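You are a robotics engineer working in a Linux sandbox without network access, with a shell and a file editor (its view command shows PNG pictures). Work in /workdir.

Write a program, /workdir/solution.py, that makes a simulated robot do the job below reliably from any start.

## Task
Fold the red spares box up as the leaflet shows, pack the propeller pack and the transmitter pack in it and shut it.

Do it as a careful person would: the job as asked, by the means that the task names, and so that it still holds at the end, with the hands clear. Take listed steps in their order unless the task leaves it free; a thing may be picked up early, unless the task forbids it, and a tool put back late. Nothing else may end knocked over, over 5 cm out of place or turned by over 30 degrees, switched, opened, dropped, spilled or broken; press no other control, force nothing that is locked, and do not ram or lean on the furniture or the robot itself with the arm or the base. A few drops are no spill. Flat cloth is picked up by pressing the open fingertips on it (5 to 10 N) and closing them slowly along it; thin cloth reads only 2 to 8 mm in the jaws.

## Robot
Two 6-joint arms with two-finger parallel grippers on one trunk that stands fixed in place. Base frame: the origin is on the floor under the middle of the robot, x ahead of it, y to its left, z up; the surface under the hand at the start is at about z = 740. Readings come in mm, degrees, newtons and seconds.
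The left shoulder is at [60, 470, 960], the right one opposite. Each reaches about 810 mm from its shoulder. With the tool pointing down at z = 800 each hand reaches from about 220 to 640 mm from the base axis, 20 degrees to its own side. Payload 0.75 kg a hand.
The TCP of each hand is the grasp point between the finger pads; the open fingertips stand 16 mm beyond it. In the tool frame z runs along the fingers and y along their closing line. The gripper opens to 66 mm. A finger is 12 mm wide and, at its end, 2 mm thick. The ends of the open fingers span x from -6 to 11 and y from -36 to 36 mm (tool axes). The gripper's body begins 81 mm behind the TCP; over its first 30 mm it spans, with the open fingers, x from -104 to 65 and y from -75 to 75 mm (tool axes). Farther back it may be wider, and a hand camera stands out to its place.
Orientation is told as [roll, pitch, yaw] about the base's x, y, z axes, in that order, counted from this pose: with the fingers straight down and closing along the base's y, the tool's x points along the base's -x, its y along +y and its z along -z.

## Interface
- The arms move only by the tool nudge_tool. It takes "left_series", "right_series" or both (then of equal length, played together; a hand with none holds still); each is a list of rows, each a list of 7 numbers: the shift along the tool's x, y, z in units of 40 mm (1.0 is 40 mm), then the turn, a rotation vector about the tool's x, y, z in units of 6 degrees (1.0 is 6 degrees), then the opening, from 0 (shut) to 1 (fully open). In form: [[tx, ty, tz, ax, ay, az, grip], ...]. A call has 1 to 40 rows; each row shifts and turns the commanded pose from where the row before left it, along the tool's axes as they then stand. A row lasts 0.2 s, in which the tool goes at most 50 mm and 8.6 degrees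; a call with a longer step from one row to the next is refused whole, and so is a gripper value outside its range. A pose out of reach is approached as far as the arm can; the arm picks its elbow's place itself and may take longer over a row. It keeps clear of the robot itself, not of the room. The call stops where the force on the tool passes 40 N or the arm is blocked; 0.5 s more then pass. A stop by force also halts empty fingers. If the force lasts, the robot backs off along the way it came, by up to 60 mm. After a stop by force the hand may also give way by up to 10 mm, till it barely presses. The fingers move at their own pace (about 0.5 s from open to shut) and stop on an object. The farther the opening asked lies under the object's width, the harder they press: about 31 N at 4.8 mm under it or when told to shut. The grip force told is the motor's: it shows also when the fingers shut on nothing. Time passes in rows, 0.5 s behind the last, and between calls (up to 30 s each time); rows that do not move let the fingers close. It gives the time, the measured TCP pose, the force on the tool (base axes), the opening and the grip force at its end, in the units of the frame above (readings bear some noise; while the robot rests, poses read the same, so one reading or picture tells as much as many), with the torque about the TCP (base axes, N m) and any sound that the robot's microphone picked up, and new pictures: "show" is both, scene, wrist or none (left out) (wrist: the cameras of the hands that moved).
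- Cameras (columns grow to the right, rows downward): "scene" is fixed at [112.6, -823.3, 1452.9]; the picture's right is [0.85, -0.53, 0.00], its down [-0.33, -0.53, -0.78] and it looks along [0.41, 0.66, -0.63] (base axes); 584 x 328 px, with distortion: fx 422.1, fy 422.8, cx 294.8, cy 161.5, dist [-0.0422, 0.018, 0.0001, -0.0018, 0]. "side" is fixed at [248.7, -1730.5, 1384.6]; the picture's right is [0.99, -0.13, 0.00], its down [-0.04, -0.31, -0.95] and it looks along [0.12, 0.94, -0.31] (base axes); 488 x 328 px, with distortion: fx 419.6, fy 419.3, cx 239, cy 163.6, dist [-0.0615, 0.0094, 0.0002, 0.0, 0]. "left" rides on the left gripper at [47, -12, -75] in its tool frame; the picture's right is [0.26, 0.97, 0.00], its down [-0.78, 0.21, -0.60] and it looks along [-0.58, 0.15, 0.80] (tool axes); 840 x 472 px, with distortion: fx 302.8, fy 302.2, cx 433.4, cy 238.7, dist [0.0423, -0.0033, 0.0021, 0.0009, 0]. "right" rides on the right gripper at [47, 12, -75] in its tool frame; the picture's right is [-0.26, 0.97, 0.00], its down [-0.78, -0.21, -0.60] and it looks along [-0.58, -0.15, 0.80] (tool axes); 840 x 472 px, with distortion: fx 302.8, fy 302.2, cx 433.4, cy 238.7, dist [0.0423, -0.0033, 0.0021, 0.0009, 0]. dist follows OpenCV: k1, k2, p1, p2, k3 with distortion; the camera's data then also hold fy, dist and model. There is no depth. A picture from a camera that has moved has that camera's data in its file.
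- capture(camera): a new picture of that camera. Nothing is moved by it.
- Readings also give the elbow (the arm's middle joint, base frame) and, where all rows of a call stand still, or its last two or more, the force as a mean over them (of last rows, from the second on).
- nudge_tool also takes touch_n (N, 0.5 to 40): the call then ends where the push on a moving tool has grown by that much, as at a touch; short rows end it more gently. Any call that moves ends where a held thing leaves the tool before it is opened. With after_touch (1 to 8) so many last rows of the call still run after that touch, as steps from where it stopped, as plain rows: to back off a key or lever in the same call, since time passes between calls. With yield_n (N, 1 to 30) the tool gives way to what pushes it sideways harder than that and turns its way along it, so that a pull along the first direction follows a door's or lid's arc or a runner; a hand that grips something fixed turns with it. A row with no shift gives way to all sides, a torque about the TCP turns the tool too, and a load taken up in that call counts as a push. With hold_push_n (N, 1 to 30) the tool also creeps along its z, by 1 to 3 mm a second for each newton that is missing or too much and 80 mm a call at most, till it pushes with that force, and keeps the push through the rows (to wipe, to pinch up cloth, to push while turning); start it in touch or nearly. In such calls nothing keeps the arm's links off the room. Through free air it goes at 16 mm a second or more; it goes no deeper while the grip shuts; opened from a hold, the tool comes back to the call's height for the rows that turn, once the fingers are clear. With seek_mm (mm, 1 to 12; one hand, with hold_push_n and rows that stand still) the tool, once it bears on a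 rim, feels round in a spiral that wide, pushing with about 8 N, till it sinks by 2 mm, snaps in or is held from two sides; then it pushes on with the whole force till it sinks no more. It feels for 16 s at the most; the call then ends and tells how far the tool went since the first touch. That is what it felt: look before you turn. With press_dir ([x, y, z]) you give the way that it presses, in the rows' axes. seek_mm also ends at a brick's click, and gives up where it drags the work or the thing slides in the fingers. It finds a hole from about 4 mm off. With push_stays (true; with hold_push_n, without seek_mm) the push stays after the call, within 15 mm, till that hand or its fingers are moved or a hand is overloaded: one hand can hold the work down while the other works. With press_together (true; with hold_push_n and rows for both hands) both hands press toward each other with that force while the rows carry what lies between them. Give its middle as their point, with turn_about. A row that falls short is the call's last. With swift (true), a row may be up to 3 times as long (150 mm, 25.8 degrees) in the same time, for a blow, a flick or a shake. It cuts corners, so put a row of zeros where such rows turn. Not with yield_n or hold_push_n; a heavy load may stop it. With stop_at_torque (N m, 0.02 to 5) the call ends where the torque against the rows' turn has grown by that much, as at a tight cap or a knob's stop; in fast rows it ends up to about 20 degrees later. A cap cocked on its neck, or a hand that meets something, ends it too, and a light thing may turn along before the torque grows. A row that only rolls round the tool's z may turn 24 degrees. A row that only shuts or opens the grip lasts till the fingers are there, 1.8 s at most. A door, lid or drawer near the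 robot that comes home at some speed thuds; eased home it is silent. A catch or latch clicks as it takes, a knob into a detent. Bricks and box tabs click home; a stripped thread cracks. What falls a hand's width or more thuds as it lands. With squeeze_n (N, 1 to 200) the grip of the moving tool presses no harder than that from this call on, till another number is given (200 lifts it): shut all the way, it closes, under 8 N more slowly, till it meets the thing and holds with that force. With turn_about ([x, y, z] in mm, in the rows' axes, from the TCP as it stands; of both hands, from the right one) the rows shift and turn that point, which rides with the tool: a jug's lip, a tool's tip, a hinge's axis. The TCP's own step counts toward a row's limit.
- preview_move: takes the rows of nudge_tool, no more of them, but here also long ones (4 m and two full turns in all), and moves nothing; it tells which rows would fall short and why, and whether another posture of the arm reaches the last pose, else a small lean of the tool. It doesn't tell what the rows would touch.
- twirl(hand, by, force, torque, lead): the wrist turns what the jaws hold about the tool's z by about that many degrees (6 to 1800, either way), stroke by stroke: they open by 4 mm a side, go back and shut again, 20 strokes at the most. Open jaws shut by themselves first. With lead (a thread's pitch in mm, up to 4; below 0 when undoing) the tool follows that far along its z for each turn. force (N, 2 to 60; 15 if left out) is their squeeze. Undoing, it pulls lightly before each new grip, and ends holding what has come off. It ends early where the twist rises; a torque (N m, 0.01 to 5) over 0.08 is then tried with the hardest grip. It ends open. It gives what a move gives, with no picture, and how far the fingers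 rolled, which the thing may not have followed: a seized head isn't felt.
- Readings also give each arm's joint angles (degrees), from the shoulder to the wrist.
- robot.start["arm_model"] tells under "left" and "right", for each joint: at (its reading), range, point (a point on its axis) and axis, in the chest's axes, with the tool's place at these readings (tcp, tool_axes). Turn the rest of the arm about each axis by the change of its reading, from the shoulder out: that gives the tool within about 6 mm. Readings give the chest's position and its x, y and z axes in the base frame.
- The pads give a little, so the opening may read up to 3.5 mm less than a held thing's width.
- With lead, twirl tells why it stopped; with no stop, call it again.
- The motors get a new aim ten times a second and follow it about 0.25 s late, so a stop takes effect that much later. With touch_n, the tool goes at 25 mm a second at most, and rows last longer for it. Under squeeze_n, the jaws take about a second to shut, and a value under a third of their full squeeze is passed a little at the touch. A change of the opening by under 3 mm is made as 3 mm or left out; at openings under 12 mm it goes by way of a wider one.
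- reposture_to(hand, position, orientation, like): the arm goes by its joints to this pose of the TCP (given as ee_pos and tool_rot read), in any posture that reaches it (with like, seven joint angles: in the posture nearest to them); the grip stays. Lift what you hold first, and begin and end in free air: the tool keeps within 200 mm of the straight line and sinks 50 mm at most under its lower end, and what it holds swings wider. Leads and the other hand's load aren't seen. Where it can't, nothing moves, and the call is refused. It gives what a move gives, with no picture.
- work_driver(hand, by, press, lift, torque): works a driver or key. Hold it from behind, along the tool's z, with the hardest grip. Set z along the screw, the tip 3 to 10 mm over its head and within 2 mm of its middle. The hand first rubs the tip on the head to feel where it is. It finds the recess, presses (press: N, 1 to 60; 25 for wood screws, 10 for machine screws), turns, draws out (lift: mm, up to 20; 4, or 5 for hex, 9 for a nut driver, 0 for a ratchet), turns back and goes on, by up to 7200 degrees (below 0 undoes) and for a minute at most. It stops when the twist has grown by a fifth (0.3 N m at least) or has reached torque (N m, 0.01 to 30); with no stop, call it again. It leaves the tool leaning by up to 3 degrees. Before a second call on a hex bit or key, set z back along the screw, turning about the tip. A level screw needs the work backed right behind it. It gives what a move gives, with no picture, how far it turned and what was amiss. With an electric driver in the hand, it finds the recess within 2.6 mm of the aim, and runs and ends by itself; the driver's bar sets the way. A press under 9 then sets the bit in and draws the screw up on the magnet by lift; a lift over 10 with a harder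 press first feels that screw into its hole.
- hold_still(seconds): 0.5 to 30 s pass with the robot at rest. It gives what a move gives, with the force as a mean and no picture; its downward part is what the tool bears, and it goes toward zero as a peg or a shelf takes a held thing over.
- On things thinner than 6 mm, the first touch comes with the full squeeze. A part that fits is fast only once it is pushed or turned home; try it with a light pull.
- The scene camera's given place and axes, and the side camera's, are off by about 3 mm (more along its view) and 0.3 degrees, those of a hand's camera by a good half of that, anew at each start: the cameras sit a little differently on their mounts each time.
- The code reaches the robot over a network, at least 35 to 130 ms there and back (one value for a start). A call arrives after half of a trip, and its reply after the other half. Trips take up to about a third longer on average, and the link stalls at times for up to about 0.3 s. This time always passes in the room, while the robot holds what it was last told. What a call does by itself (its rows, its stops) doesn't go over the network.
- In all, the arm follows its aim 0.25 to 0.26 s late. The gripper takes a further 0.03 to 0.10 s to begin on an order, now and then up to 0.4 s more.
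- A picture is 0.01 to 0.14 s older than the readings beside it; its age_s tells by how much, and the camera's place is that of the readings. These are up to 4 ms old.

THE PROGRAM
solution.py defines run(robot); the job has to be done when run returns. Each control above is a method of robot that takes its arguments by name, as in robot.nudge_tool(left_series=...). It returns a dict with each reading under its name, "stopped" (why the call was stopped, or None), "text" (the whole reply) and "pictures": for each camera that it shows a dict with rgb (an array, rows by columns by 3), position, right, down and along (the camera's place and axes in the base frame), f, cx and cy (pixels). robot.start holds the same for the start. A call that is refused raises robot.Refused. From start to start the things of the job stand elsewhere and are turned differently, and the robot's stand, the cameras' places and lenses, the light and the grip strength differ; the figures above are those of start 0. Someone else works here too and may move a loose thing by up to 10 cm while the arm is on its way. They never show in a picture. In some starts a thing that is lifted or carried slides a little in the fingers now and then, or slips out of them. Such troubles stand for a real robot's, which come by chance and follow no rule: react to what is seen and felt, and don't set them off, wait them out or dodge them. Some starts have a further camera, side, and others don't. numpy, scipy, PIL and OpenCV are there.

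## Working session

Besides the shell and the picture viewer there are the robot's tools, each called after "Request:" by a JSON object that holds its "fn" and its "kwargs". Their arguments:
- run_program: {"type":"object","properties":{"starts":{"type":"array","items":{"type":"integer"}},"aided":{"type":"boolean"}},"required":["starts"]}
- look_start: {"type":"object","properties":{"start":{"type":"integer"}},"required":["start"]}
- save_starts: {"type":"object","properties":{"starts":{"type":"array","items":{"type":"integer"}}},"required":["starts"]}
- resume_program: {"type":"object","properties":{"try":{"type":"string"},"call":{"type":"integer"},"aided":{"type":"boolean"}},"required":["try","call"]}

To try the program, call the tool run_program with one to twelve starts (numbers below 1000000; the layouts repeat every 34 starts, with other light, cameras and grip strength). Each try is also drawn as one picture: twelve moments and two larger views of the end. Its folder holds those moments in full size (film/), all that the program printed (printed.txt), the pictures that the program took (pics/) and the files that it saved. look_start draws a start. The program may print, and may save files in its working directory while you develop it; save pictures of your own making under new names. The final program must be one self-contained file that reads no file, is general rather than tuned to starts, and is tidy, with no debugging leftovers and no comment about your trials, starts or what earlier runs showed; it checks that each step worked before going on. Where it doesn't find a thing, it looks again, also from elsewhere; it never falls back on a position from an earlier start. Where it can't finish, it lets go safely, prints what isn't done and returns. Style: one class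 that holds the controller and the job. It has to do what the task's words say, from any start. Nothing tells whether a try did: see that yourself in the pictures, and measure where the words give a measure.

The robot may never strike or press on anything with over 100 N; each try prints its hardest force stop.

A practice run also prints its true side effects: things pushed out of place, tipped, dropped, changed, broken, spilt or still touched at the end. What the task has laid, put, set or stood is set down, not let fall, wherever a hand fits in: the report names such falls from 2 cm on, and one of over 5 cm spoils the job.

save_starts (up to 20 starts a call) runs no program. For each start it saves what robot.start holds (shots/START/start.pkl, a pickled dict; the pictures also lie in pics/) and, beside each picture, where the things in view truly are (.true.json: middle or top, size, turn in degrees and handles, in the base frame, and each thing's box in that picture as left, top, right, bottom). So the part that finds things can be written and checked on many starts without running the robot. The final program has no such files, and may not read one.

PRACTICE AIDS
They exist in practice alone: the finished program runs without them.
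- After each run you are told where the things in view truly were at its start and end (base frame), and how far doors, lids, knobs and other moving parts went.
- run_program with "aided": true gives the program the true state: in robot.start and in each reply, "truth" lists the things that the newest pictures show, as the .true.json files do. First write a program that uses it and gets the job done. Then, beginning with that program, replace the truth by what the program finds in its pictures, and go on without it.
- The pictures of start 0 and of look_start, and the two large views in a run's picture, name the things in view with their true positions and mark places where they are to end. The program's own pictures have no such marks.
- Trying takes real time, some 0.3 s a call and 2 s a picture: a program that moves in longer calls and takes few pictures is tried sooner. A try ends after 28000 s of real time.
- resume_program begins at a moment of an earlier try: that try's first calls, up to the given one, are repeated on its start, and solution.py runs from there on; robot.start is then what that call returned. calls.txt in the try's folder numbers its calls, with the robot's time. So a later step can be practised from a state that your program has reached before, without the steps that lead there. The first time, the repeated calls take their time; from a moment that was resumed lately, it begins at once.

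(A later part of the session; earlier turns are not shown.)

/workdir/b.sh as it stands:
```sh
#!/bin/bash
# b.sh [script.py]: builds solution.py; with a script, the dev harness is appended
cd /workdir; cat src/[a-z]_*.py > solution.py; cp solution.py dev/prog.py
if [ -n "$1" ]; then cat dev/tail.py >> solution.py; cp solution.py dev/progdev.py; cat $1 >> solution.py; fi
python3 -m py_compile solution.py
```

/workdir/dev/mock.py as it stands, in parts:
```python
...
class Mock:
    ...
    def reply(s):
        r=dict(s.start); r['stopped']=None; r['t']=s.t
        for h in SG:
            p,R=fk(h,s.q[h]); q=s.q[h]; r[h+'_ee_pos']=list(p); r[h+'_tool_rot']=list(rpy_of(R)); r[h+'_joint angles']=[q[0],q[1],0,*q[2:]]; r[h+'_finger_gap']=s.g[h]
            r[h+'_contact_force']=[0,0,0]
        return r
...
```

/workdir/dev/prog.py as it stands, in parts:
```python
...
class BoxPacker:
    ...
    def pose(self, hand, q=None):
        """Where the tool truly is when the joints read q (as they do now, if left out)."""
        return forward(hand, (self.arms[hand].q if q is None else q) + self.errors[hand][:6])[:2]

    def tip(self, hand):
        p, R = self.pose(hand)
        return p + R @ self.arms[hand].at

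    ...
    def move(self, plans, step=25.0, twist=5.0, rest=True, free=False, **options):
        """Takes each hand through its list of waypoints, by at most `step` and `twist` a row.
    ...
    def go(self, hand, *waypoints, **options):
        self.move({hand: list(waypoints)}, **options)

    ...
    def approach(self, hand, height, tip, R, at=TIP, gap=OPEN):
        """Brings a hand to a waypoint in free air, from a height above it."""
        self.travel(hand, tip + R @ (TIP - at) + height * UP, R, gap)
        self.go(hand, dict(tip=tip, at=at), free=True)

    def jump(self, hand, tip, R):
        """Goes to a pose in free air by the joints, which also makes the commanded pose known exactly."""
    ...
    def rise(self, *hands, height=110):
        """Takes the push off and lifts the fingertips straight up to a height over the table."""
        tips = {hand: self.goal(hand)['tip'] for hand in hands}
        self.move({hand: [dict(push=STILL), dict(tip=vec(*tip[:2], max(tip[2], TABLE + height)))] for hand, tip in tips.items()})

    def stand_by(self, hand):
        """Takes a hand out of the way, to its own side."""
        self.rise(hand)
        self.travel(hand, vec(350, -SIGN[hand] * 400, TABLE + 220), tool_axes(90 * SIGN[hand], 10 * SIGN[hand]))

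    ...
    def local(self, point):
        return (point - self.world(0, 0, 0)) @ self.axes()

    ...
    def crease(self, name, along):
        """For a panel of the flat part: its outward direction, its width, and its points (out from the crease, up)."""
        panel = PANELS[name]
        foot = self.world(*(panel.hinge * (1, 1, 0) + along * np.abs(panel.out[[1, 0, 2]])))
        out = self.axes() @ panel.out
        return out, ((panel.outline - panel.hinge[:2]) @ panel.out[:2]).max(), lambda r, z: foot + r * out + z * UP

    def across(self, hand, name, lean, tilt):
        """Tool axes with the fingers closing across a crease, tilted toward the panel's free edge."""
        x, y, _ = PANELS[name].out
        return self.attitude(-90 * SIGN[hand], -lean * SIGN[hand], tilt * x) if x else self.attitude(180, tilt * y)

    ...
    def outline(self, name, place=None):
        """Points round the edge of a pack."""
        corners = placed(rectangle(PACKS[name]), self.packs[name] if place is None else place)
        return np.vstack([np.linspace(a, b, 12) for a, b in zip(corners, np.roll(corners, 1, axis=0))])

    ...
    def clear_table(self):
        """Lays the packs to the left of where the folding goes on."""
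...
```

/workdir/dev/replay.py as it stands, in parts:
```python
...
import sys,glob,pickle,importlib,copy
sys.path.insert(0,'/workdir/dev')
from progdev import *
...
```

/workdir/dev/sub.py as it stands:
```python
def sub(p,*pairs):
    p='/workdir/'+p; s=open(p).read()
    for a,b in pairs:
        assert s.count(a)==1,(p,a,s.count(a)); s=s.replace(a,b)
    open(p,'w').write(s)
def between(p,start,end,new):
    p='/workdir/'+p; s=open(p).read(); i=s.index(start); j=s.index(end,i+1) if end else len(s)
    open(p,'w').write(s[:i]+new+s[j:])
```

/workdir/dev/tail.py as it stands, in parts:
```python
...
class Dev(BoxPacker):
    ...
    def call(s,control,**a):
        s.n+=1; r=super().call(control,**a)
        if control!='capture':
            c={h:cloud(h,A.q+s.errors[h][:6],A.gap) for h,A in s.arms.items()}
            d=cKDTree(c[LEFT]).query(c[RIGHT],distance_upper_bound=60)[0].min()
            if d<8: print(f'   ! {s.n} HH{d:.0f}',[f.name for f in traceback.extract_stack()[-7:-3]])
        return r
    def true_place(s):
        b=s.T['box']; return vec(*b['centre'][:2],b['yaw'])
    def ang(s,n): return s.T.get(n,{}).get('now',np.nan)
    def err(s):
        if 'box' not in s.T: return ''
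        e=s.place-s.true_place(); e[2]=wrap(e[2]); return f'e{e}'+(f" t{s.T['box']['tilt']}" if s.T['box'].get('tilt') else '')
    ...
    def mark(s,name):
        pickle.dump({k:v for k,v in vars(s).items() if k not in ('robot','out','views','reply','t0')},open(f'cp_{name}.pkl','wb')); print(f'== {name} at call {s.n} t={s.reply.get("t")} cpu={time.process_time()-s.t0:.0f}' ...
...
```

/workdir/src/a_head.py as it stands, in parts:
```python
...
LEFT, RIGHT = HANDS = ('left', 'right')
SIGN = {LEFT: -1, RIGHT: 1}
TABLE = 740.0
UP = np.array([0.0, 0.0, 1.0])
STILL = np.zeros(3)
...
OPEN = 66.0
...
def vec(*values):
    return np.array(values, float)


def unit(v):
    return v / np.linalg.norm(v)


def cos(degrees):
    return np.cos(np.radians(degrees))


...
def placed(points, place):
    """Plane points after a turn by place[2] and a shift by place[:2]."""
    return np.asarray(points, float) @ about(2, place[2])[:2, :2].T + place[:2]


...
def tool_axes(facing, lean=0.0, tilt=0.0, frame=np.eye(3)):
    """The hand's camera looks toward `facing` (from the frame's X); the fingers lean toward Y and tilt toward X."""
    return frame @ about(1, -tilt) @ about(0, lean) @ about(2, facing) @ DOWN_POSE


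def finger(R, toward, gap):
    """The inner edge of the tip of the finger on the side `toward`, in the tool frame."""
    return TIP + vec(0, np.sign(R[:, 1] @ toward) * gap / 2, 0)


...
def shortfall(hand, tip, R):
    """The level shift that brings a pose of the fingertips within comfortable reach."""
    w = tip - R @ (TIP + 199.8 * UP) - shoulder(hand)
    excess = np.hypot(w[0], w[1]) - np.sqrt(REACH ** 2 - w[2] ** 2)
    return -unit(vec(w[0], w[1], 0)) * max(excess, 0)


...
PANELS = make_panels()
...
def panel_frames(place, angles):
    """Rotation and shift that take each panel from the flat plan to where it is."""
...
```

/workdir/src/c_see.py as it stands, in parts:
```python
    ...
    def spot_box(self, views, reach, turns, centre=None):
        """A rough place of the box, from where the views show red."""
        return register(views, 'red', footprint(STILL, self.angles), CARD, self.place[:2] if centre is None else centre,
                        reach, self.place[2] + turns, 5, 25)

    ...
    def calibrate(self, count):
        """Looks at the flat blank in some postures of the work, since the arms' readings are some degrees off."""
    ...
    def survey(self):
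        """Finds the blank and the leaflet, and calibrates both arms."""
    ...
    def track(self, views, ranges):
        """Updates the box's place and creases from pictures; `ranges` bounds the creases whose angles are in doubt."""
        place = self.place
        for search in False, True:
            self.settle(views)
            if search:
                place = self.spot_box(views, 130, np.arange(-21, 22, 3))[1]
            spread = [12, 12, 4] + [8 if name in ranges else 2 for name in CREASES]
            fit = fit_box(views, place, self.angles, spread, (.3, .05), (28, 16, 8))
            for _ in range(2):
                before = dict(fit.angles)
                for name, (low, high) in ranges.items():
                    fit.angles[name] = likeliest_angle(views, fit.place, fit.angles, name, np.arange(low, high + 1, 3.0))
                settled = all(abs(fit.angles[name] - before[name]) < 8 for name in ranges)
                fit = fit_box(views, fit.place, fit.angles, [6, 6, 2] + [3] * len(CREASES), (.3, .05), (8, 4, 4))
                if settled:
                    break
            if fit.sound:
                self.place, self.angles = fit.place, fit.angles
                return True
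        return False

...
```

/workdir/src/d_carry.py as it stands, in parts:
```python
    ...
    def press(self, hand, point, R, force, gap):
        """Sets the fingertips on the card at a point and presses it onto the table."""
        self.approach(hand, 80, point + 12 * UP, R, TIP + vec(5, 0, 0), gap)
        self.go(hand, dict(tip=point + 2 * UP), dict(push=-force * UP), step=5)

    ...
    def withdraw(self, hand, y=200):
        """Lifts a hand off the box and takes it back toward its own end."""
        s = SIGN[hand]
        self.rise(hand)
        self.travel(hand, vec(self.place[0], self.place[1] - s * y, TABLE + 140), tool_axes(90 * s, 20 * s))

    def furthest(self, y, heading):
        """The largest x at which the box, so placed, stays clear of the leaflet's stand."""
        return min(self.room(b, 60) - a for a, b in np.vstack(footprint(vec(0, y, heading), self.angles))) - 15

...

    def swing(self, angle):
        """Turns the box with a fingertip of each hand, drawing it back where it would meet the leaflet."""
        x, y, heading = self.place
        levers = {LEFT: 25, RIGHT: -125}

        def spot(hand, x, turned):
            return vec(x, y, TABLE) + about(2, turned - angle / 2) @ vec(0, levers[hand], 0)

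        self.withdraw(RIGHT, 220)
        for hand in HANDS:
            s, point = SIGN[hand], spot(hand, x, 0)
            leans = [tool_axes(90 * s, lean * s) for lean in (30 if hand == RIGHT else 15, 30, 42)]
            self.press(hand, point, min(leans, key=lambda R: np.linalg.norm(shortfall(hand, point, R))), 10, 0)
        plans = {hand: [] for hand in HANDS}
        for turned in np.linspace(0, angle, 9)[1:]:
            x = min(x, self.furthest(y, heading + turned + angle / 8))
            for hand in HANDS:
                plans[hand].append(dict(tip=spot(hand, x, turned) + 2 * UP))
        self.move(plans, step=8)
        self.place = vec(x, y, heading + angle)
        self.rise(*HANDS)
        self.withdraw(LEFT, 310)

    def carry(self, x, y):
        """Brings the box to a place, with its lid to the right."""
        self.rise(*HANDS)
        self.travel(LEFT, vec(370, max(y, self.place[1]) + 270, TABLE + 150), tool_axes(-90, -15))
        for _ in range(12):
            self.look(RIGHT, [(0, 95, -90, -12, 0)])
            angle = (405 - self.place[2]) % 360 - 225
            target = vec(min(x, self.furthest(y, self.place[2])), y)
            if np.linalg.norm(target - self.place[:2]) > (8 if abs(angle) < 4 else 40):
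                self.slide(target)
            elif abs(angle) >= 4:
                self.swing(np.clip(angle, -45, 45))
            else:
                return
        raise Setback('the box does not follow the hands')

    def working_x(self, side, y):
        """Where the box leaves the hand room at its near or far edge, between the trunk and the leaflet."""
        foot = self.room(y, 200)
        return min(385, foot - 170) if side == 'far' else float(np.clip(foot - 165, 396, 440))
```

Request:
{"fn": "run_program", "kwargs": {"starts": [17,0,31], "aided": true}}

```text
start 17: the program ran to its end; ended at 938 s after 421 calls; force stops 1, the hardest at 40 N; side effects: none; picture: runs/053_start17/film.png
truly, at the start (base frame, mm): red spares box middle [361.0, -15.0, 741.0], turned 180.0 degrees; propeller pack middle [392.0, 272.0, 749.0], turned -150.0 degrees; red spares box inside top [361.0, -17.0, 743.0], turned 180.0 degrees; transmitter pack middle [654.0, 157.0, 749.0], turned 97.0 degrees; red spares box right side middle [249.0, -15.0, 741.0], turned to 0.0 degrees (shut 90.0, open 0.0); red spares box right back ear middle [249.0, -122.0, 741.0], turned to 0.0 degrees (shut 90.0, open 0.0); red spares box back wall middle [361.0, -122.0, 741.0], turned to -0.0 degrees (shut 90.0, open 0.0); red spares box right front ear middle [249.0, 93.0, 741.0], turned to -0.0 degrees (shut 90.0, open 0.0); red spares box front wall middle [361.0, 92.0, 741.0], turned to -0.0 degrees (shut 90.0, open 0.0); red spares box right lid wing middle [259.0, -227.0, 741.0], turned to 0.0 degrees (shut 90.0, open 0.0); red spares box lid middle [361.0, -224.0, 741.0], turned to 0.0 degrees (shut 90.0, open 0.0); red spares box wall top middle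 [361.0, 121.0, 741.0], turned to -0.0 degrees (shut 90.0, open 0.0); red spares box left side middle [473.0, -15.0, 741.0], turned to 0.0 degrees (shut 90.0, open 0.0); red spares box left back ear middle [473.0, -122.0, 741.0], turned to 0.0 degrees (shut 90.0, open 0.0); red spares box inner wall middle [361.0, 150.0, 741.0], turned to -0.0 degrees (shut 90.0, open 0.0); red spares box left front ear middle [473.0, 92.0, 741.0], turned to -0.0 degrees (shut 90.0, open 0.0)
truly, at the end (base frame, mm): red spares box middle [366.0, -60.0, 742.0], turned -180.0 degrees; propeller pack middle [383.0, 293.0, 749.0], turned -179.0 degrees; red spares box inside top [366.0, -62.0, 743.0], turned -180.0 degrees; transmitter pack middle [524.0, 295.0, 749.0], turned -179.0 degrees; red spares box inner wall middle [366.0, 104.0, 745.0], turned to 7.2 degrees (shut 90.0, open 0.0); red spares box wall top middle [366.0, 76.0, 742.0], turned to 0.6 degrees (shut 90.0, open 0.0); red spares box front wall middle [366.0, 47.0, 742.0], turned to -0.3 degrees (shut 90.0, open 0.0); red spares box left front ear middle [424.0, 21.0, 767.0], turned to 84.2 degrees (shut 90.0, open 0.0); red spares box right front ear middle [308.0, 20.0, 768.0], turned to 85.0 degrees (shut 90.0, open 0.0); red spares box lid middle [367.0, -270.0, 741.0], turned to -0.0 degrees (shut 90.0, open 0.0); red spares box left lid wing middle [468.0, -273.0, 742.0], turned to 0.1 degrees (shut 90.0, open 0.0); red spares box lid flap middle [367.0, -367.0, 742.0], turned to 0.0 degrees (shut 90.0, open 0.0); red spares box left side middle [453.0, -60.0, 767.0], turned to 90.0 degrees (shut 90.0, open 0.0); red spares box back wall middle [367.0, -168.0, 741.0], turned to 0.1 degrees (shut 90.0, open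 0.0); red spares box right side middle [279.0, -60.0, 767.0], turned to 88.4 degrees (shut 90.0, open 0.0); red spares box right lid wing middle [265.0, -273.0, 742.0], turned to 0.1 degrees (shut 90.0, open 0.0)
truly, parts that move: red spares box right side turns from 90 (shut) to 0 (open) degrees: 0 at the start, 0 to 148.3 on the way, 88.4 at the end; red spares box right back ear turns from 90 (shut) to 0 (open) degrees: 0 at the start, -34.9 to 148.9 on the way, 85.3 at the end; red spares box back wall turns from 90 (shut) to 0 (open) degrees: -0 at the start, -0.5 to 0.3 on the way, 0.1 at the end; red spares box right front ear turns from 90 (shut) to 0 (open) degrees: -0 at the start, -34.9 to 151.7 on the way, 85 at the end; red spares box front wall turns from 90 (shut) to 0 (open) degrees: -0 at the start, -0.3 to 0.7 on the way, -0.3 at the end; red spares box right lid wing turns from 90 (shut) to 0 (open) degrees: 0 at the start, 0 to 0.1 on the way, 0.1 at the end; red spares box lid turns from 90 (shut) to 0 (open) degrees: 0 at the start, -0.2 to 0.5 on the way, -0 at the end; red spares box wall top turns from 90 (shut) to 0 (open) degrees: -0 at the start, -0.1 to 14.6 on the way, 0.6 at the end

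start 0: the program ran to its end; ended at 467 s after 231 calls; force stops 0; side effects: none; picture: runs/053_start0/film.png
truly, at the start (base frame, mm): red spares box middle [416.0, -175.0, 741.0], turned -149.0 degrees; propeller pack middle [345.0, 149.0, 749.0], turned 150.0 degrees; red spares box inside top [417.0, -176.0, 743.0], turned -149.0 degrees; transmitter pack middle [458.0, 193.0, 749.0], turned 88.0 degrees; red spares box right front ear middle [265.0, -141.0, 741.0], turned to -0.0 degrees (shut 90.0, open 0.0); red spares box right side middle [320.0, -233.0, 741.0], turned to 0.0 degrees (shut 90.0, open 0.0); red spares box inner wall middle [331.0, -34.0, 741.0], turned to -0.0 degrees (shut 90.0, open 0.0); red spares box front wall middle [361.0, -83.0, 741.0], turned to -0.0 degrees (shut 90.0, open 0.0); red spares box wall top middle [346.0, -58.0, 741.0], turned to -0.0 degrees (shut 90.0, open 0.0); red spares box right back ear middle [376.0, -324.0, 741.0], turned to 0.0 degrees (shut 90.0, open 0.0); red spares box left front ear middle [457.0, -25.0, 741.0], turned to -0.0 degrees (shut 90.0, open 0.0); red spares box back wall middle [472.0, -267.0, 741.0], turned to -0.0 degrees (shut 90.0, open 0.0); red spares box left side middle [512.0, -117.0, 741.0], turned to 0.0 degrees (shut 90.0, open 0.0); red spares box left back ear middle [567.0, -209.0, 741.0], turned to 0.0 degrees (shut 90.0, open 0.0); red spares box right lid wing middle [439.0, -409.0, 741.0], turned to 0.0 degrees (shut 90.0, open 0.0); red spares box lid middle [524.0, -354.0, 741.0], turned to 0.0 degrees (shut 90.0, open 0.0)
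truly, at the end (base frame, mm): red spares box middle [392.0, -97.0, 741.0], turned -167.0 degrees; propeller pack middle [384.0, 291.0, 749.0], turned 180.0 degrees; red spares box inside top [392.0, -99.0, 743.0], turned -167.0 degrees; transmitter pack middle [523.0, 292.0, 749.0], turned -180.0 degrees; red spares box back wall middle [416.0, -202.0, 742.0], turned to 0.0 degrees (shut 90.0, open 0.0); red spares box right back ear middle [307.0, -227.0, 742.0], turned to 0.2 degrees (shut 90.0, open 0.0); red spares box lid middle [440.0, -301.0, 741.0], turned to -0.0 degrees (shut 90.0, open 0.0); red spares box right lid wing middle [341.0, -327.0, 742.0], turned to 0.3 degrees (shut 90.0, open 0.0); red spares box right side middle [283.0, -123.0, 742.0], turned to 0.3 degrees (shut 90.0, open 0.0); red spares box left back ear middle [525.0, -176.0, 742.0], turned to 0.2 degrees (shut 90.0, open 0.0); red spares box left lid wing middle [539.0, -281.0, 742.0], turned to 0.2 degrees (shut 90.0, open 0.0); red spares box inner wall middle [354.0, 63.0, 742.0], turned to 0.0 degrees (shut 90.0, open 0.0); red spares box lid flap middle [462.0, -396.0, 741.0], turned to 0.0 degrees (shut 90.0, open 0.0); red spares box left side middle [501.0, -72.0, 742.0], turned to 0.2 degrees (shut 90.0, open 0.0); red spares box wall top middle [361.0, 35.0, 742.0], turned to -0.0 degrees (shut 90.0, open 0.0); red spares box left front ear middle [476.0, 33.0, 742.0], turned to 0.2 degrees (shut 90.0, open 0.0)
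truly, parts that move: red spares box right front ear turns from 90 (shut) to 0 (open) degrees: -0 at the start, -0 to -0 on the way, 0 at the end; red spares box right side turns from 90 (shut) to 0 (open) degrees: 0 at the start, 0 to 0.3 on the way, 0.3 at the end; red spares box inner wall turns from 90 (shut) to 0 (open) degrees: -0 at the start, -0 to -0 on the way, 0 at the end; red spares box front wall turns from 90 (shut) to 0 (open) degrees: -0 at the start, -0 to 0.1 on the way, 0 at the end; red spares box wall top turns from 90 (shut) to 0 (open) degrees: -0 at the start, -0 to -0 on the way, -0 at the end; red spares box right back ear turns from 90 (shut) to 0 (open) degrees: 0 at the start, 0 to 0.3 on the way, 0.2 at the end; red spares box left front ear turns from 90 (shut) to 0 (open) degrees: -0 at the start, -0 to 0.2 on the way, 0.2 at the end; red spares box back wall turns from 90 (shut) to 0 (open) degrees: -0 at the start, -0 to -0 on the way, 0 at the end

start 31: the program ran to its end; ended at 239 s after 120 calls; force stops 0; side effects: none; picture: runs/053_start31/film.png
truly, at the start (base frame, mm): red spares box middle [445.0, -293.0, 741.0], turned 15.0 degrees; propeller pack middle [379.0, 124.0, 749.0], turned 32.0 degrees; red spares box inside top [445.0, -292.0, 743.0], turned 15.0 degrees; transmitter pack middle [559.0, 94.0, 749.0], turned 149.0 degrees; red spares box back wall middle [417.0, -190.0, 741.0], turned to -0.0 degrees (shut 90.0, open 0.0); red spares box right side middle [553.0, -263.0, 741.0], turned to 0.0 degrees (shut 90.0, open 0.0); red spares box left side middle [337.0, -323.0, 741.0], turned to 0.0 degrees (shut 90.0, open 0.0); red spares box right back ear middle [525.0,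 -161.0, 741.0], turned to 0.0 degrees (shut 90.0, open 0.0); red spares box front wall middle [474.0, -397.0, 741.0], turned to -0.0 degrees (shut 90.0, open 0.0); red spares box left back ear middle [309.0, -220.0, 741.0], turned to 0.0 degrees (shut 90.0, open 0.0); red spares box lid flap middle [363.0, 2.0, 741.0], turned to 0.0 degrees (shut 90.0, open 0.0); red spares box wall top middle [481.0, -425.0, 741.0], turned to -0.0 degrees (shut 90.0, open 0.0); red spares box right front ear middle [582.0, -367.0, 741.0], turned to -0.0 degrees (shut 90.0, open 0.0); red spares box left front ear middle [366.0, -427.0, 741.0], turned to -0.0 degrees (shut 90.0, open 0.0); red spares box lid middle [389.0, -92.0, 741.0], turned to 0.0 degrees (shut 90.0, open 0.0); red spares box inner wall middle [489.0, -452.0, 741.0], turned to -0.0 degrees (shut 90.0, open 0.0)
truly, at the end (base frame, mm): red spares box middle [393.0, -99.0, 742.0], turned 0.0 degrees; propeller pack middle [384.0, 289.0, 749.0], turned 0.0 degrees; red spares box inside top [393.0, -98.0, 743.0], turned 0.0 degrees; transmitter pack middle [524.0, 289.0, 749.0], turned -180.0 degrees; red spares box lid flap middle [394.0, 207.0, 742.0], turned to 0.0 degrees (shut 90.0, open 0.0); red spares box lid middle [394.0, 110.0, 741.0], turned to 0.0 degrees (shut 90.0, open 0.0); red spares box left lid wing middle [292.0, 113.0, 742.0], turned to 0.0 degrees (shut 90.0, open 0.0); red spares box right lid wing middle [495.0, 113.0, 742.0], turned to 0.1 degrees (shut 90.0, open 0.0); red spares box back wall middle [393.0, 8.0, 741.0], turned to -0.0 degrees (shut 90.0, open 0.0); red spares box left back ear middle [281.0, 7.0, 742.0], turned to 0.2 degrees (shut 90.0, open 0.0); red spares box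 inner wall middle [393.0, -264.0, 742.0], turned to 0.0 degrees (shut 90.0, open 0.0); red spares box wall top middle [393.0, -236.0, 742.0], turned to 0.5 degrees (shut 90.0, open 0.0); red spares box front wall middle [393.0, -207.0, 742.0], turned to -0.0 degrees (shut 90.0, open 0.0); red spares box right back ear middle [505.0, 7.0, 742.0], turned to 0.1 degrees (shut 90.0, open 0.0); red spares box left front ear middle [281.0, -207.0, 742.0], turned to 0.3 degrees (shut 90.0, open 0.0); red spares box right front ear middle [505.0, -207.0, 742.0], turned to -0.0 degrees (shut 90.0, open 0.0)
truly, parts that move: red spares box back wall turns from 90 (shut) to 0 (open) degrees: -0 at the start, -0 to 0.1 on the way, -0 at the end; red spares box right side turns from 90 (shut) to 0 (open) degrees: 0 at the start, 0 to 0.3 on the way, 0.3 at the end; red spares box left side turns from 90 (shut) to 0 (open) degrees: 0 at the start, 0 to 0.3 on the way, 0.3 at the end; red spares box right back ear turns from 90 (shut) to 0 (open) degrees: 0 at the start, 0 to 0.1 on the way, 0.1 at the end; red spares box front wall turns from 90 (shut) to 0 (open) degrees: -0 at the start, -0.1 to 0.1 on the way, -0 at the end; red spares box left back ear turns from 90 (shut) to 0 (open) degrees: 0 at the start, 0 to 0.2 on the way, 0.2 at the end; red spares box lid flap turns from 90 (shut) to 0 (open) degrees: 0 at the start, 0 to 0 on the way, 0 at the end; red spares box wall top turns from 90 (shut) to 0 (open) degrees: -0 at the start, -0.1 to 0.5 on the way, 0.5 at the end
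```

```bash
cd /workdir; for d in runs/053*; do echo "#### $d"; cut -c1-150 $d/o.txt; done
```

```text
#### runs/053_start0
 learn 6 l False [0. 0. 0. 0. 0. 0. 0. 0. 0.] e[ 2.3 -7.9 -0.9]
 learn 4 l False [0. 0. 0. 0. 0. 0. 0. 0. 0.] e[ 2.3 -7.9 -0.9]
 pack 14 prop [346. 148. 149.] [ 1. -1. -1.]
 pack 14 tran [459. 192.  88.] [ 1. -1.  0.]
e[-0.2  0.1 -0.1] [730, 702, 678, 650, 638, 750, 750, 750, 750]
== survey at call 30 t=None cpu=4
 pack 36 prop [346. 148. 150.] [ 1. -1.  0.]
 pack 50 prop [385. 289.   0.] [ 1. -2.  0.]
 pack 54 tran [458. 192.  88.] [ 0. -1.  0.]
 pack 68 tran [523. 291.   0.] [ 0. -1.  0.]
== cleared at call 68 t=None cpu=6
 see 72 r  140/143 [ 414.7 -174.5  210.8] e[-1.3  0.5 -0.2] 
 see 79 r  139/140 [394.6 -93.4 210.4] e[-1.4  0.6 -0.6] 
 see 93 r  141/144 [395.3 -95.2 207.8] e[-1.7  0.8 -0.2] 
 see 107 r  135/142 [395.4 -96.1 204.1] e[-1.6  0.9  0.1] 
 see 121 r  139/144 [394.3 -97.5 201.7] e[-1.7  0.5 -0.3] 
 see 135 r  137/143 [393.2 -98.3 199.4] e[-1.8  0.7 -0.6] 
 see 149 r  142/148 [393.6 -99.  197.9] e[-2.4  0.  -0.1] fwi=-4/0
 see 163 r  137/147 [393.4 -98.1 196.9] e[-1.6 -0.1 -0.1] fwi=-4/0
 see 177 r  138/148 [393.1 -98.3 195.7] e[-0.9  0.7 -0.3] fwi=-5/0
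 see 191 r  138/148 [392.4 -97.6 194.9] e[-1.6  0.4 -0.1] fwi=-5/0
 see 205 r  139/148 [391.5 -96.4 194.2] e[-1.5  0.6  0.2] fwi=-5/0
 see 219 r  137/147 [391.5 -97.3 193.6] e[-1.5 -0.3 -0.4] fwi=-6/0
SETBACK 231 the box does not follow the hands
#### runs/053_start17
 learn 8 l False [-1.1 -0.  -0.5  3.9  0.3  2.1  0.1  0.1 -0. ] e[-1.1 -0.7 -0.4]
 learn 14 r False [-0.1 -0.1  0.2 -1.   0.8  1.7  0.  -0.1  0. ] e[-1.1 -0.7 -0.4]
 pack 14 prop [393. 269.  29.] [ 1. -3. -1.]
 pack 14 tran [653. 152.  97.] [-1. -5.  0.]
e[-0.  -1.8 -0.3] [750, 578, 582, 586, 590, 598, 658, 750, 750]
== survey at call 30 t=None cpu=4
 pack 36 prop [393. 269.  29.] [ 1. -3. -1.]
 pack 50 prop [384. 291.   1.] [ 1. -2.  0.]
 pack 54 tran [655. 152.  97.] [ 1. -5.  0.]
 pack 63 tran [515.6 225.9  96. ] [ 0.6 -3.1 -1. ]
 pack 77 tran [525. 291.   0.] [ 1. -4. -1.]
== cleared at call 77 t=None cpu=6
 see 81 r  138/147 [360.9 -17.3 539.8] e[-0.1 -2.3 -0.2] 
 see 88 r  140/147 [381.4 -67.3 538.5] e[-0.6 -2.3 -0.5] 
 see 95 r  135/142 [385.  -76.  538.5] e[ 0.  -2.  -0.5] 
== carried at call 95 t=None cpu=7
{'left': array([-1.1, -0.2,  0. ,  4.2,  0. ,  2.3,  0.9, -0.6, -0.3, -0.1, -0.2, -0. ]), 'right': array([ 0.1,  0.4, -0.5, -1.1,  1.3,  1.8, -1.1, -0
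== cal at call 131 t=None cpu=12
 see 135 r  136/140 [383.8 -75.6 538.7] e[-1.2 -1.6 -0.3] 
 see 139 r  249/265 [383.6 -75.7 538.5] e[-1.4 -1.7 -0.5] fs=-1/0 ffe=-0/0 fbe=-0/0
 see 150 r  245/253 [371.7 -76.2 538.3] e[-1.3 -2.2  0.3] fs=14/13 ffe=-1/0 fbe=-2/0
 see 165 r  241/244 [369.2 -76.4 537.3] e[-0.8 -2.4  0.3] fs=50/49 ffe=0/0 fbe=0/0
 see 183 r  283/288 [366.2 -75.8 536. ] e[-1.8 -1.8 -0. ] fs=91/91 ffe=-29/-29 fbe=-28/-29
== far at call 183 t=None cpu=23
 see 187 r  162/163 [366.4 -75.6 536. ] e[-1.6 -1.6  0. ] 
 see 194 r  159/162 [409.4 -76.4 535.4] e[-1.6 -1.4 -0.6] 
 see 208 r  163/166 [411.3 -74.8 537.1] e[-0.7 -1.8  0.1] 
 see 212 r  324/343 [410.9 -74.7 537.2] e[-1.1 -1.7  0.2] ns=-0/0 nfe=-0/0 nbe=-0/0
 see 223 r  322/348 [409.3 -74.8 537.1] e[-1.7 -1.8  0.1] ns=0/0 nfe=-0/0 nbe=-0/0
 see 234 r  320/348 [409.5 -74.6 537.3] e[-1.5 -1.6  0.3] ns=2/0 nfe=-0/0 nbe=-0/0
 see 245 r  325/337 [406.  -75.3 537.3] e[-2.  -2.3  0.3] ns=2/0 nfe=-0/1 nbe=-3/0
 see 256 r  324/340 [402.6 -76.5 537.1] e[-1.4 -1.5  0.1] ns=1/0 nfe=-0/0 nbe=-3/0
 see 267 r  324/338 [400.6 -78.2 536.6] e[-1.4 -2.2 -0.4] ns=12/12 nfe=-0/0 nbe=0/0
 see 282 r  317/318 [402.9 -77.  538.1] e[-2.1 -2.   0.1] ns=49/48 nfe=0/0 nbe=1/0
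 see 301 r  341/348 [405.6 -79.5 538.6] e[-1.4 -2.5 -0.4] ns=88/88 nfe=-17/-17 nbe=-16/-17
== near at call 301 t=None cpu=44
 see 305 r  186/187 [405.3 -79.2 538.5] e[-1.7 -2.2 -0.5] 
 see 312 r  184/184 [371.7 -29.2 539.8] e[-1.3 -2.2 -0.2] 
 see 319 r  184/186 [372.5 -22.5 539.7] e[-1.5 -1.5 -0.3] 
 see 325 r  320/323 [372.4 -22.5 539.7] e[-1.6 -1.5 -0.3] lid=4/-0 nbe=-17/-17 fbe=-28/-29
 see 350 r  333/338 [372.4 -24.6 539.5] e[-1.6 -2.6 -0.5] lid=4/-0 nbe=85/85 fbe=84/85
== earsright at call 352 t=773.2 cpu=51
 see 356 r  185/189 [372.7 -24.6 539.5] e[-1.3 -2.6 -0.5] lid=5/-0
 see 362 l  329/330 [372.4 -24.7 539.6] e[-1.6 -2.7 -0.4] nfe=-18/-17 ffe=-29/-29
 see 387 l  337/342 [372.7 -24.1 539.6] e[-2.3 -3.1 -0.4] nfe=87/86 ffe=86/85
== earsleft at call 389 t=869.8 cpu=58
 see 393 r  161/164 [373.6 -24.2 539.7] e[-1.4 -3.2 -0.3] lid=5/0
 see 400 r  158/161 [373.8 -73.6 538.8] e[-1.2 -2.6 -0.2] lid=5/0
 see 406 l  314/327 [373.2 -72.5 538.9] e[-1.8 -1.5 -0.1] wt=-0/1 iw=-0/-0
 see 417 l  302/308 [364.2 -60.9 540.1] e[-1.8 -0.9  0.1] wt=-0/1 iw=6/7
   ! STOP 421 stopped in row 10 (left hand): the force on the tool passed its limit at 40 N (the readings are from after the ['script', 'fold_front', 
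SETBACK 421 stopped in row 10 (left hand): the force on the tool passed its limit at 40 N (the readings are from after the stop); the commanded pose i
#### runs/053_start31
 learn 6 l False [0. 0. 0. 0. 0. 0. 0. 0. 0.] e[ 5.2 -8.9 -0.3]
 pack 14 prop [379. 126.  32.] [0. 2. 0.]
 pack 14 tran [559.  96. 149.] [0. 2. 0.]
e[2.4 0.9 0.7] [750, 674, 674, 674, 674, 670, 750, 750, 750]
== survey at call 30 t=None cpu=4
 pack 36 prop [379. 125.  32.] [0. 1. 0.]
 pack 50 prop [384. 291.   0.] [0. 2. 0.]
 pack 54 tran [560.  96. 149.] [1. 2. 0.]
 pack 63 tran [476.4 157.5 149. ] [1.4 1.5 0. ]
 pack 77 tran [524. 291.   0.] [0. 2. 0.]
== cleared at call 77 t=None cpu=6
 see 81 r  149/150 [ 447.9 -292.7  375.7] e[2.9 0.3 0.7] 
 see 88 r  143/144 [397.3 -95.9 374.6] e[0.3 1.1 0.6] 
 see 102 r FAILED 40/209 [397.3 -95.9 329.6] e[ -5.7   5.1 -38.4] 
 see 104 r  166/167 [403.3 -99.3 368.4] e[0.3 1.7 0.4] 
 see 118 r FAILED 44/215 [385.3 -99.3 323.4] e[ -7.7  -0.3 -36.6] 
 see 120 r FAILED 42/204 [385.3 -99.3 323.4] e[ -7.7  -0.3 -36.6] 
SETBACK 120 the box is not where or as it should be
```

```bash
cd /workdir; for r in 018 019 020; do echo "## $r"; cut -c1-210 runs/${r}_start17/o.txt | head -24; done; tail -22 runs/020_start17/solution.py | cut -c1-220; tail -6 runs/053_start17/calls.txt | cut -c1-250
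```

```text
## 018
2 home l:[  -0.3 -249.9  146. ] e[-0.3  0.1 -4. ] F[-6.8  2.8 -1. ] g66 r:[  0.5  98.7 144.7] e[ 0.5 -1.3 -5.3] F[-6.4 -7.2 -0.2] g66 box[361.0, -15.0]180.0 
6 slid r:[-0.  54.4 74.2] e[-1.  -1.6  1.2] F[-1.  -1.7  0.1] g66 box[358.0, -59.0]179.0 
== slid at call 6
7 over r:[-142.8   27.9   10.6] e[-0.1 -2.1  2.6] F[-2.2 -2.5 -0.3] g66 box[358.0, -59.0]179.0 
8 touch r:[-142.5   28.8   -2. ] e[ 0.2 -1.2 -1. ] F[-9.  -9.3 10.8] g66 box[358.0, -59.0]179.0 
9 slide r:[-136.9   30.5   -1.8] e[-1.2  0.5  0.2] F[-12.8 -11.7  -3.5] g66 box[357.0, -59.0]179.0 
10 ramp r:[-135.5   30.4   -1.7] e[1.2 0.4 0.3] F[-12.1 -11.    2.4] g63 box[356.0, -59.0]179.0 
   grip 0.4
11 tilt-1 r:[-73.3  30.8   1. ] e[0.4 0.8 0.2] F[0.3 0.3 2.1] g58 box[354.0, -59.0]179.0 ls=1
   grip 4.3
12 tilt3 r:[-75.8  30.6   0.8] e[2.4 0.6 0. ] F[-6.6 -6.8  7.6] g58 box[354.0, -59.0]179.0 ls=5
   grip 4.0
13 tilt10 r:[-74.   30.7   0.6] e[ 4.2  0.7 -0.2] F[-7.3 -7.1  5.6] g51 box[355.0, -59.0]179.0 
   grip 0.0
14 tilt20 r:[-77.1  30.3   1.2] e[1.1 0.3 0.4] F[-7.9 -9.5  4.7] g48 box[356.0, -59.0]179.0 
   grip 0.1
15 tilt30 r:[-78.2  30.2   2.1] e[-0.   0.2  1.3] F[-8.2 -9.   4.1] g47 box[356.0, -59.0]179.0 
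   grip 0.1
16 tilt40 r:[-77.6  30.    1. ] e[0.6 0.  0.2] F[-2.4 -2.6 14.6] g43 box[356.0, -59.0]179.0 
   grip 0.0
17 tilt48 r:[-78.8  30.    2.8] e[-0.6  0.   2. ] F[-3.1 -3.2 14.6] g43 box[356.0, -59.0]179.0 
   grip 0.0
20 open r:[-84.2  30.3  10.8] e[-6.   0.3 10. ] F[-1.2 -0.3  6.9] g65 box[354.0, -60.0]179.0 
21 up r:[-77.5  29.8  70. ] e[ 0.7 -0.2 -0.8] F[ 1.4  2.2 -1.1] g66 box[348.0, -61.0]180.0 
## 019
mu -3 5 z2.8 [-3.4 -4.1  4.5] 56.2/0.3 [359.0, -58.0, 741.0]
mu -3 15 z2.9 [ 0.5  1.2 11.6] 55.8/0.1 [362.0, -58.0, 741.0]
mu 0 5 z1.2 [-5.9 -6.7  1.3] 55.8/0.0 [363.0, -58.0, 741.0]
mu 0 15 z1.1 [-0.2  1.1  9.2] 57.5/3.9 [363.0, -58.0, 741.0]
mu 3 5 z2.9 [2.7 2.4 5.6] 56.0/0.5 [361.0, -58.0, 741.0]
mu 3 15 z2.5 [ 2.4  3.3 12.5] 56.0/0.6 [357.0, -59.0, 741.0]
t0=-3.2 P=12 S=8 z-1.8,-1.9 grip 59.5/0.0 ls-0.0 | 55.2/6.9 4.9 | 53.0/0.1 0.0 | 52.8/0.0 0.0 [350.0, -60.0, 741.0] 179.0
t0=-2.6 P=12 S=8 z-2.0,-1.9 grip 58.2/0.0 ls0.2 | 53.8/4.6 4.4 | 52.5/0.0 0.4 | 52.2/0.1 0.4 [344.0, -59.0, 741.0] 180.0
t0=-2 P=12 S=8 z-1.8,-1.8 grip 63.8/7.3 ls0.3 | 61.5/5.8 6.7 | 59.5/0.0 0.0 | 53.5/0.0 0.0 [340.0, -61.0, 741.0] 179.0
t0=-2.6 P=20 S=14 z-1.5,-2.3 grip 58.0/1.8 ls0.2 | 54.0/8.1 6.2 | 53.8/7.0 13.9 | 53.5/5.8 22.3 [335.0, -60.0, 741.0] 179.0
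t0=-2 P=20 S=14 z-1.8,-2.0 grip 59.2/5.7 ls4.4 | 53.0/4.6 10.8 | 52.8/3.7 18.0 | 52.2/0.0 5.6 [328.0, -61.0, 741.0] 179.0
t0=-1.4 P=20 S=14 z-1.9,-1.4 grip 62.5/12.3 ls6.1 | 55.5/6.6 12.3 | 55.0/5.6 20.0 | 54.5/3.5 28.4 [320.0, -61.0, 741.0] 178.0
## 020
t0=-1.7 P=20 S=9 z-2.0,-1.9 grip 65.5/8.8 0.1 | 64.8/6.3 15.4 F[9.9 9.1 9.7] | 63.2/6.6 28.6 F[10.2  9.4  8.9] | 48.2/0.1 15.0 F[2.7 3.5 4.2] | 46.8/0.0 15.0 F[ 0.9  3.  19.7] rest 15.0 [388.0, -58.0, 859.0] 17
== lifted at call 16
 | t0g52 53.2/0.1 16.6 | t0g48 47.5/2.0 16.5 | t8g45 47.0/8.2 24.3 | t16g41 46.2/9.7 32.9 | t24g36 46.0/10.2 40.8 | t24g28 46.0/9.5 41.0 | t24g20 46.0/9.6 41.1 rest 19.2 [367.0, -57.0, 741.0] 180.0
 | t0g30 52.8/7.4 20.0 | t0g20 45.8/9.0 20.9 | t0g10 45.5/9.8 21.0 | t0g3 45.2/10.3 21.0 rest 20.1 [343.0, -60.0, 741.0] 180.0
 | t0g10 52.8/2.9 20.9 | t15g5 45.0/9.8 36.6 | t30g3 44.5/9.8 52.3 rest 24.3 [320.0, -62.0, 741.0] -179.0
 | t0g10 53.0/5.2 24.9 | t30g5 43.0/9.8 55.2 | t45g3 42.5/9.8 71.0 rest 36.0 [301.0, -63.0, 741.0] -179.0
50 later  box[301.0, -63.0]-179.0 ls=36
        real=s.arms[h].gap; I=O(L-real,z+2.8)
        for t in (10,20,35,50):
            s.move({h:dict(tip=I,at=inn(real),R=A(t),gap=48)},twist=3,rest=False); o+=f' | {s.G(h)} {s.ang(name)} F{s.arms[h].force}'
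        s.snap('scene')
        s.move({h:[dict(gap=66),dict(at=inn(66),push=0*UP),dict(tip=I+20*UP),dict(tip=I+50*UP,R=A(0))]}); s.sync(); print(o,'rest',s.ang(name),s.T['box']['centre'],s.T['box']['yaw'])
    def fold(s,h,sx,Y,name,path,HX=86.5,L=51.2):
        n=sx*s.axes[:,0]; f=1 if h==s.front else -1; A=lambda t:s.attitude(90*f,0,t*sx)
        O=lambda r,z:s.world(sx*(HX+r),Y,z); inn=lambda g:s.finger(A(0),-n,g)
        s.move({h:[dict(tip=O(-10,60),R=A(0),at=inn(66),gap=66),dict(tip=O(-10,10))]},free=True)
        s.move({h:[dict(tip=O(-10,1)),dict(push=-14*UP)]},step=4,rest=False); o=''
        for t,g in path:
            s.move({h:dict(tip=O(-min(10,g/3+1.5),1),at=inn(g),R=A(t),gap=g)},twist=3,rest=False,squeeze_n=12); o+=f' | t{t}g{g} {s.G(h)} {s.ang(name)}'
        s.snap('scene')
        s.move({h:[dict(push=0*UP),dict(R=A(0),gap=66,tip=O(10,10),at=TIP),dict(tip=O(10,80))]}); s.sync(); print(o,'rest',s.ang(name),s.T['box']['centre'],s.T['box']['yaw'])
def run(robot):
    s=J(robot); s.load('018','slid'); B=s.back
    s.pinch(B,-1,40,'ls'); s.mark('lifted')
    s.fold(B,-1,40,'ls',((0,52),(0,48),(8,45),(16,41),(24,36),(24,28),(24,20)))
    s.fold(B,-1,40,'ls',((0,30),(0,20),(0,10),(0,3)))
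    s.fold(B,-1,40,'ls',((0,10),(15,5),(30,3)))
    s.fold(B,-1,40,'ls',((0,10),(30,5),(45,3)))
    s.call('hold_still',seconds=20); s.say('later'); s.save()
416 928.2 s nudge_tool
417 928.3 s capture
418 931.7 s nudge_tool
419 933.9 s nudge_tool
420 935.3 s nudge_tool
421 937.9 s nudge_tool
```

```bash
cd /workdir; python3 - <<'E'
import sys; sys.path.insert(0,'/workdir/dev')
from sub import *
between('src/d_carry.py',"    def swing(self","    def carry(self",'''    def swing(self, angle):
        """Turns the box with a fingertip of each hand, drawing it back where it would meet the leaflet."""
        path = [self.place]
        for heading in self.place[2] + np.linspace(0, angle, 9)[1:]:
            path.append(vec(min(path[-1][0], self.furthest(self.place[1], heading + angle / 8)), self.place[1], heading))
        frames, tracks = panel_frames(self.place, self.angles), {}
        for name in 'base', 'inner wall', 'lid', *[name for name in PANELS if 'ear' in name]:
            middle = PANELS[name].outline.mean(axis=0)
            if frames[name][0][2, 2] > cos(7):
                tracks[name] = np.array([vec(*placed(middle, place), TABLE) for place in path])
        self.withdraw(RIGHT, 260)
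        plans = {}
        for hand in HANDS:
            s = SIGN[hand]
            track = min(tracks.values(), key=lambda track: (s * track[:, 1]).max() + 2 * max(280 - track[:, 0].min(), 0))
            leans = [tool_axes(90 * s, lean * s) for lean in (15, 28, 40)]
            self.press(hand, track[0], min(leans, key=lambda R: sum(np.linalg.norm(shortfall(hand, p, R)) for p in track)), 10, 0)
            plans[hand] = [dict(tip=b + 2 * UP, push=3 * unit(b - a + 1e-6) - 10 * UP) for a, b in zip(track, track[1:])]
            plans[hand].append(dict(push=-10 * UP))
        self.move(plans, step=8)
        self.place = path[-1]
        self.rise(*HANDS)
        self.withdraw(LEFT, 310)

''')
sub('src/d_carry.py',("""            target = vec(min(x, self.furthest(y, self.place[2])), y)
            if np.linalg.norm(target - self.place[:2]) > (8 if abs(angle) < 4 else 40):
""","""            straight = abs(angle) < 5
            target = vec(min(x if straight else self.place[0], self.furthest(y, self.place[2])), y)
            if (np.abs(target - self.place[:2]) > ((7, 15) if straight else 50)).any():
"""),("elif abs(angle) >= 4:","elif not straight:"))
sub('src/c_see.py',("self.spot_box(views, 130, np.arange(-21, 22, 3))[1]\n            spread","self.spot_box(views, 130, np.arange(-48, 49, 3))[1]\n            spread"))
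sub('dev/tail.py',("        if control!='capture':\n","""        if control!='capture':
            for h in HANDS:
                if np.linalg.norm(r.get(h+'_contact_force',0))>33: print(f'   ! {s.n} F{h[0]}',vec(*r[h+'_contact_force']),[f.name for f in traceback.extract_stack()[-6:-3]])
"""))
E
cat > /tmp/s2.py <<'E'
def probe(s,hand,name,along,lean,t0,P=20,S=10,pre=3):
    self=s; s.place=s.true_place()+s.bias
    out, width, point = self.crease(name, along)
    upright, low = self.across(hand, name, lean, 0), vec(5 if lean else 0, 0, 0)
    outer=lambda gap: finger(upright, out, gap) + low
    self.approach(hand, 30, point(width + 7, 7), self.across(hand, name, lean, -5), outer(OPEN))
    self.go(hand, dict(tip=point(width + 7, -2)), dict(push=-pre*UP), step=4, rest=False)
    level = self.local(self.tip(hand))[2]; p0=s.true_place()
    self.go(hand, dict(tip=point(width - 3, level)), step=3, rest=False); z1=self.local(self.tip(hand))[2]
    self.go(hand, dict(R=self.across(hand, name, lean, t0), push=-P * UP), step=3); z2=self.local(self.tip(hand))[2]; p1=s.true_place(); F=np.linalg.norm(s.reply[hand+'_contact_force'])
    tilt=np.degrees(np.arcsin(s.pose(hand)[1][:,1]@UP*np.sign(s.pose(hand)[1][:,1]@out)))
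    edge = (self.tip(hand) - point(0, 0)) @ out
    self.go(hand, dict(tip=point(edge, level), at=outer(OPEN - 2), gap=width + 3), squeeze_n=S); p2=s.true_place()
    print(f' {name[:6]} t0={t0} z {level:.1f} {z1:.1f} {z2:.1f} tilt {tilt:.1f} F{F:.0f} edge {edge-width:.1f} push {(p1-p0)[:2]@out[:2]:.0f} {(p2-p1)[:2]@out[:2]:.0f} gap {s.arms[hand].gap}/{s.reply[hand+"_grip_force"]} a{s.ang(name)}')
    s.arms[hand].grip=s.arms[hand].gap
    self.go(hand, dict(push=STILL), dict(tip=point(width+5,10),gap=66), dict(tip=point(width+5,40)), squeeze_n=200)
def script(s):
    for h in HANDS: s.jump(h,vec(340,-SIGN[h]*250,TABLE+300),tool_axes(0))
    s.survey(); s.stand_by(RIGHT); s.clear_table()
    s.carry(s.working_x('far',-130),-80); s.mark('carried')
    s.calibrate(8); print(s.errors[LEFT][:9],s.errors[RIGHT][:9],s.err()); s.mark('cal')
    s.bias=s.place-s.true_place()
    for side in 'far','near':
        s.carry(s.working_x(side,-130),-80)
        for t0 in (-2.4,-1.7,-1,-.2,.6):
            probe(s,RIGHT,side+' side',50,8,t0)
        s.place=s.true_place()+s.bias
    s.carry(375,-80); s.withdraw(RIGHT)
    for t0 in (-2.4,-1.7,-1,-.2,.6): probe(s,LEFT,'inner wall',0,0,t0,P=18,S=9)
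E
./b.sh /tmp/s2.py
```

```text
(no output)
```

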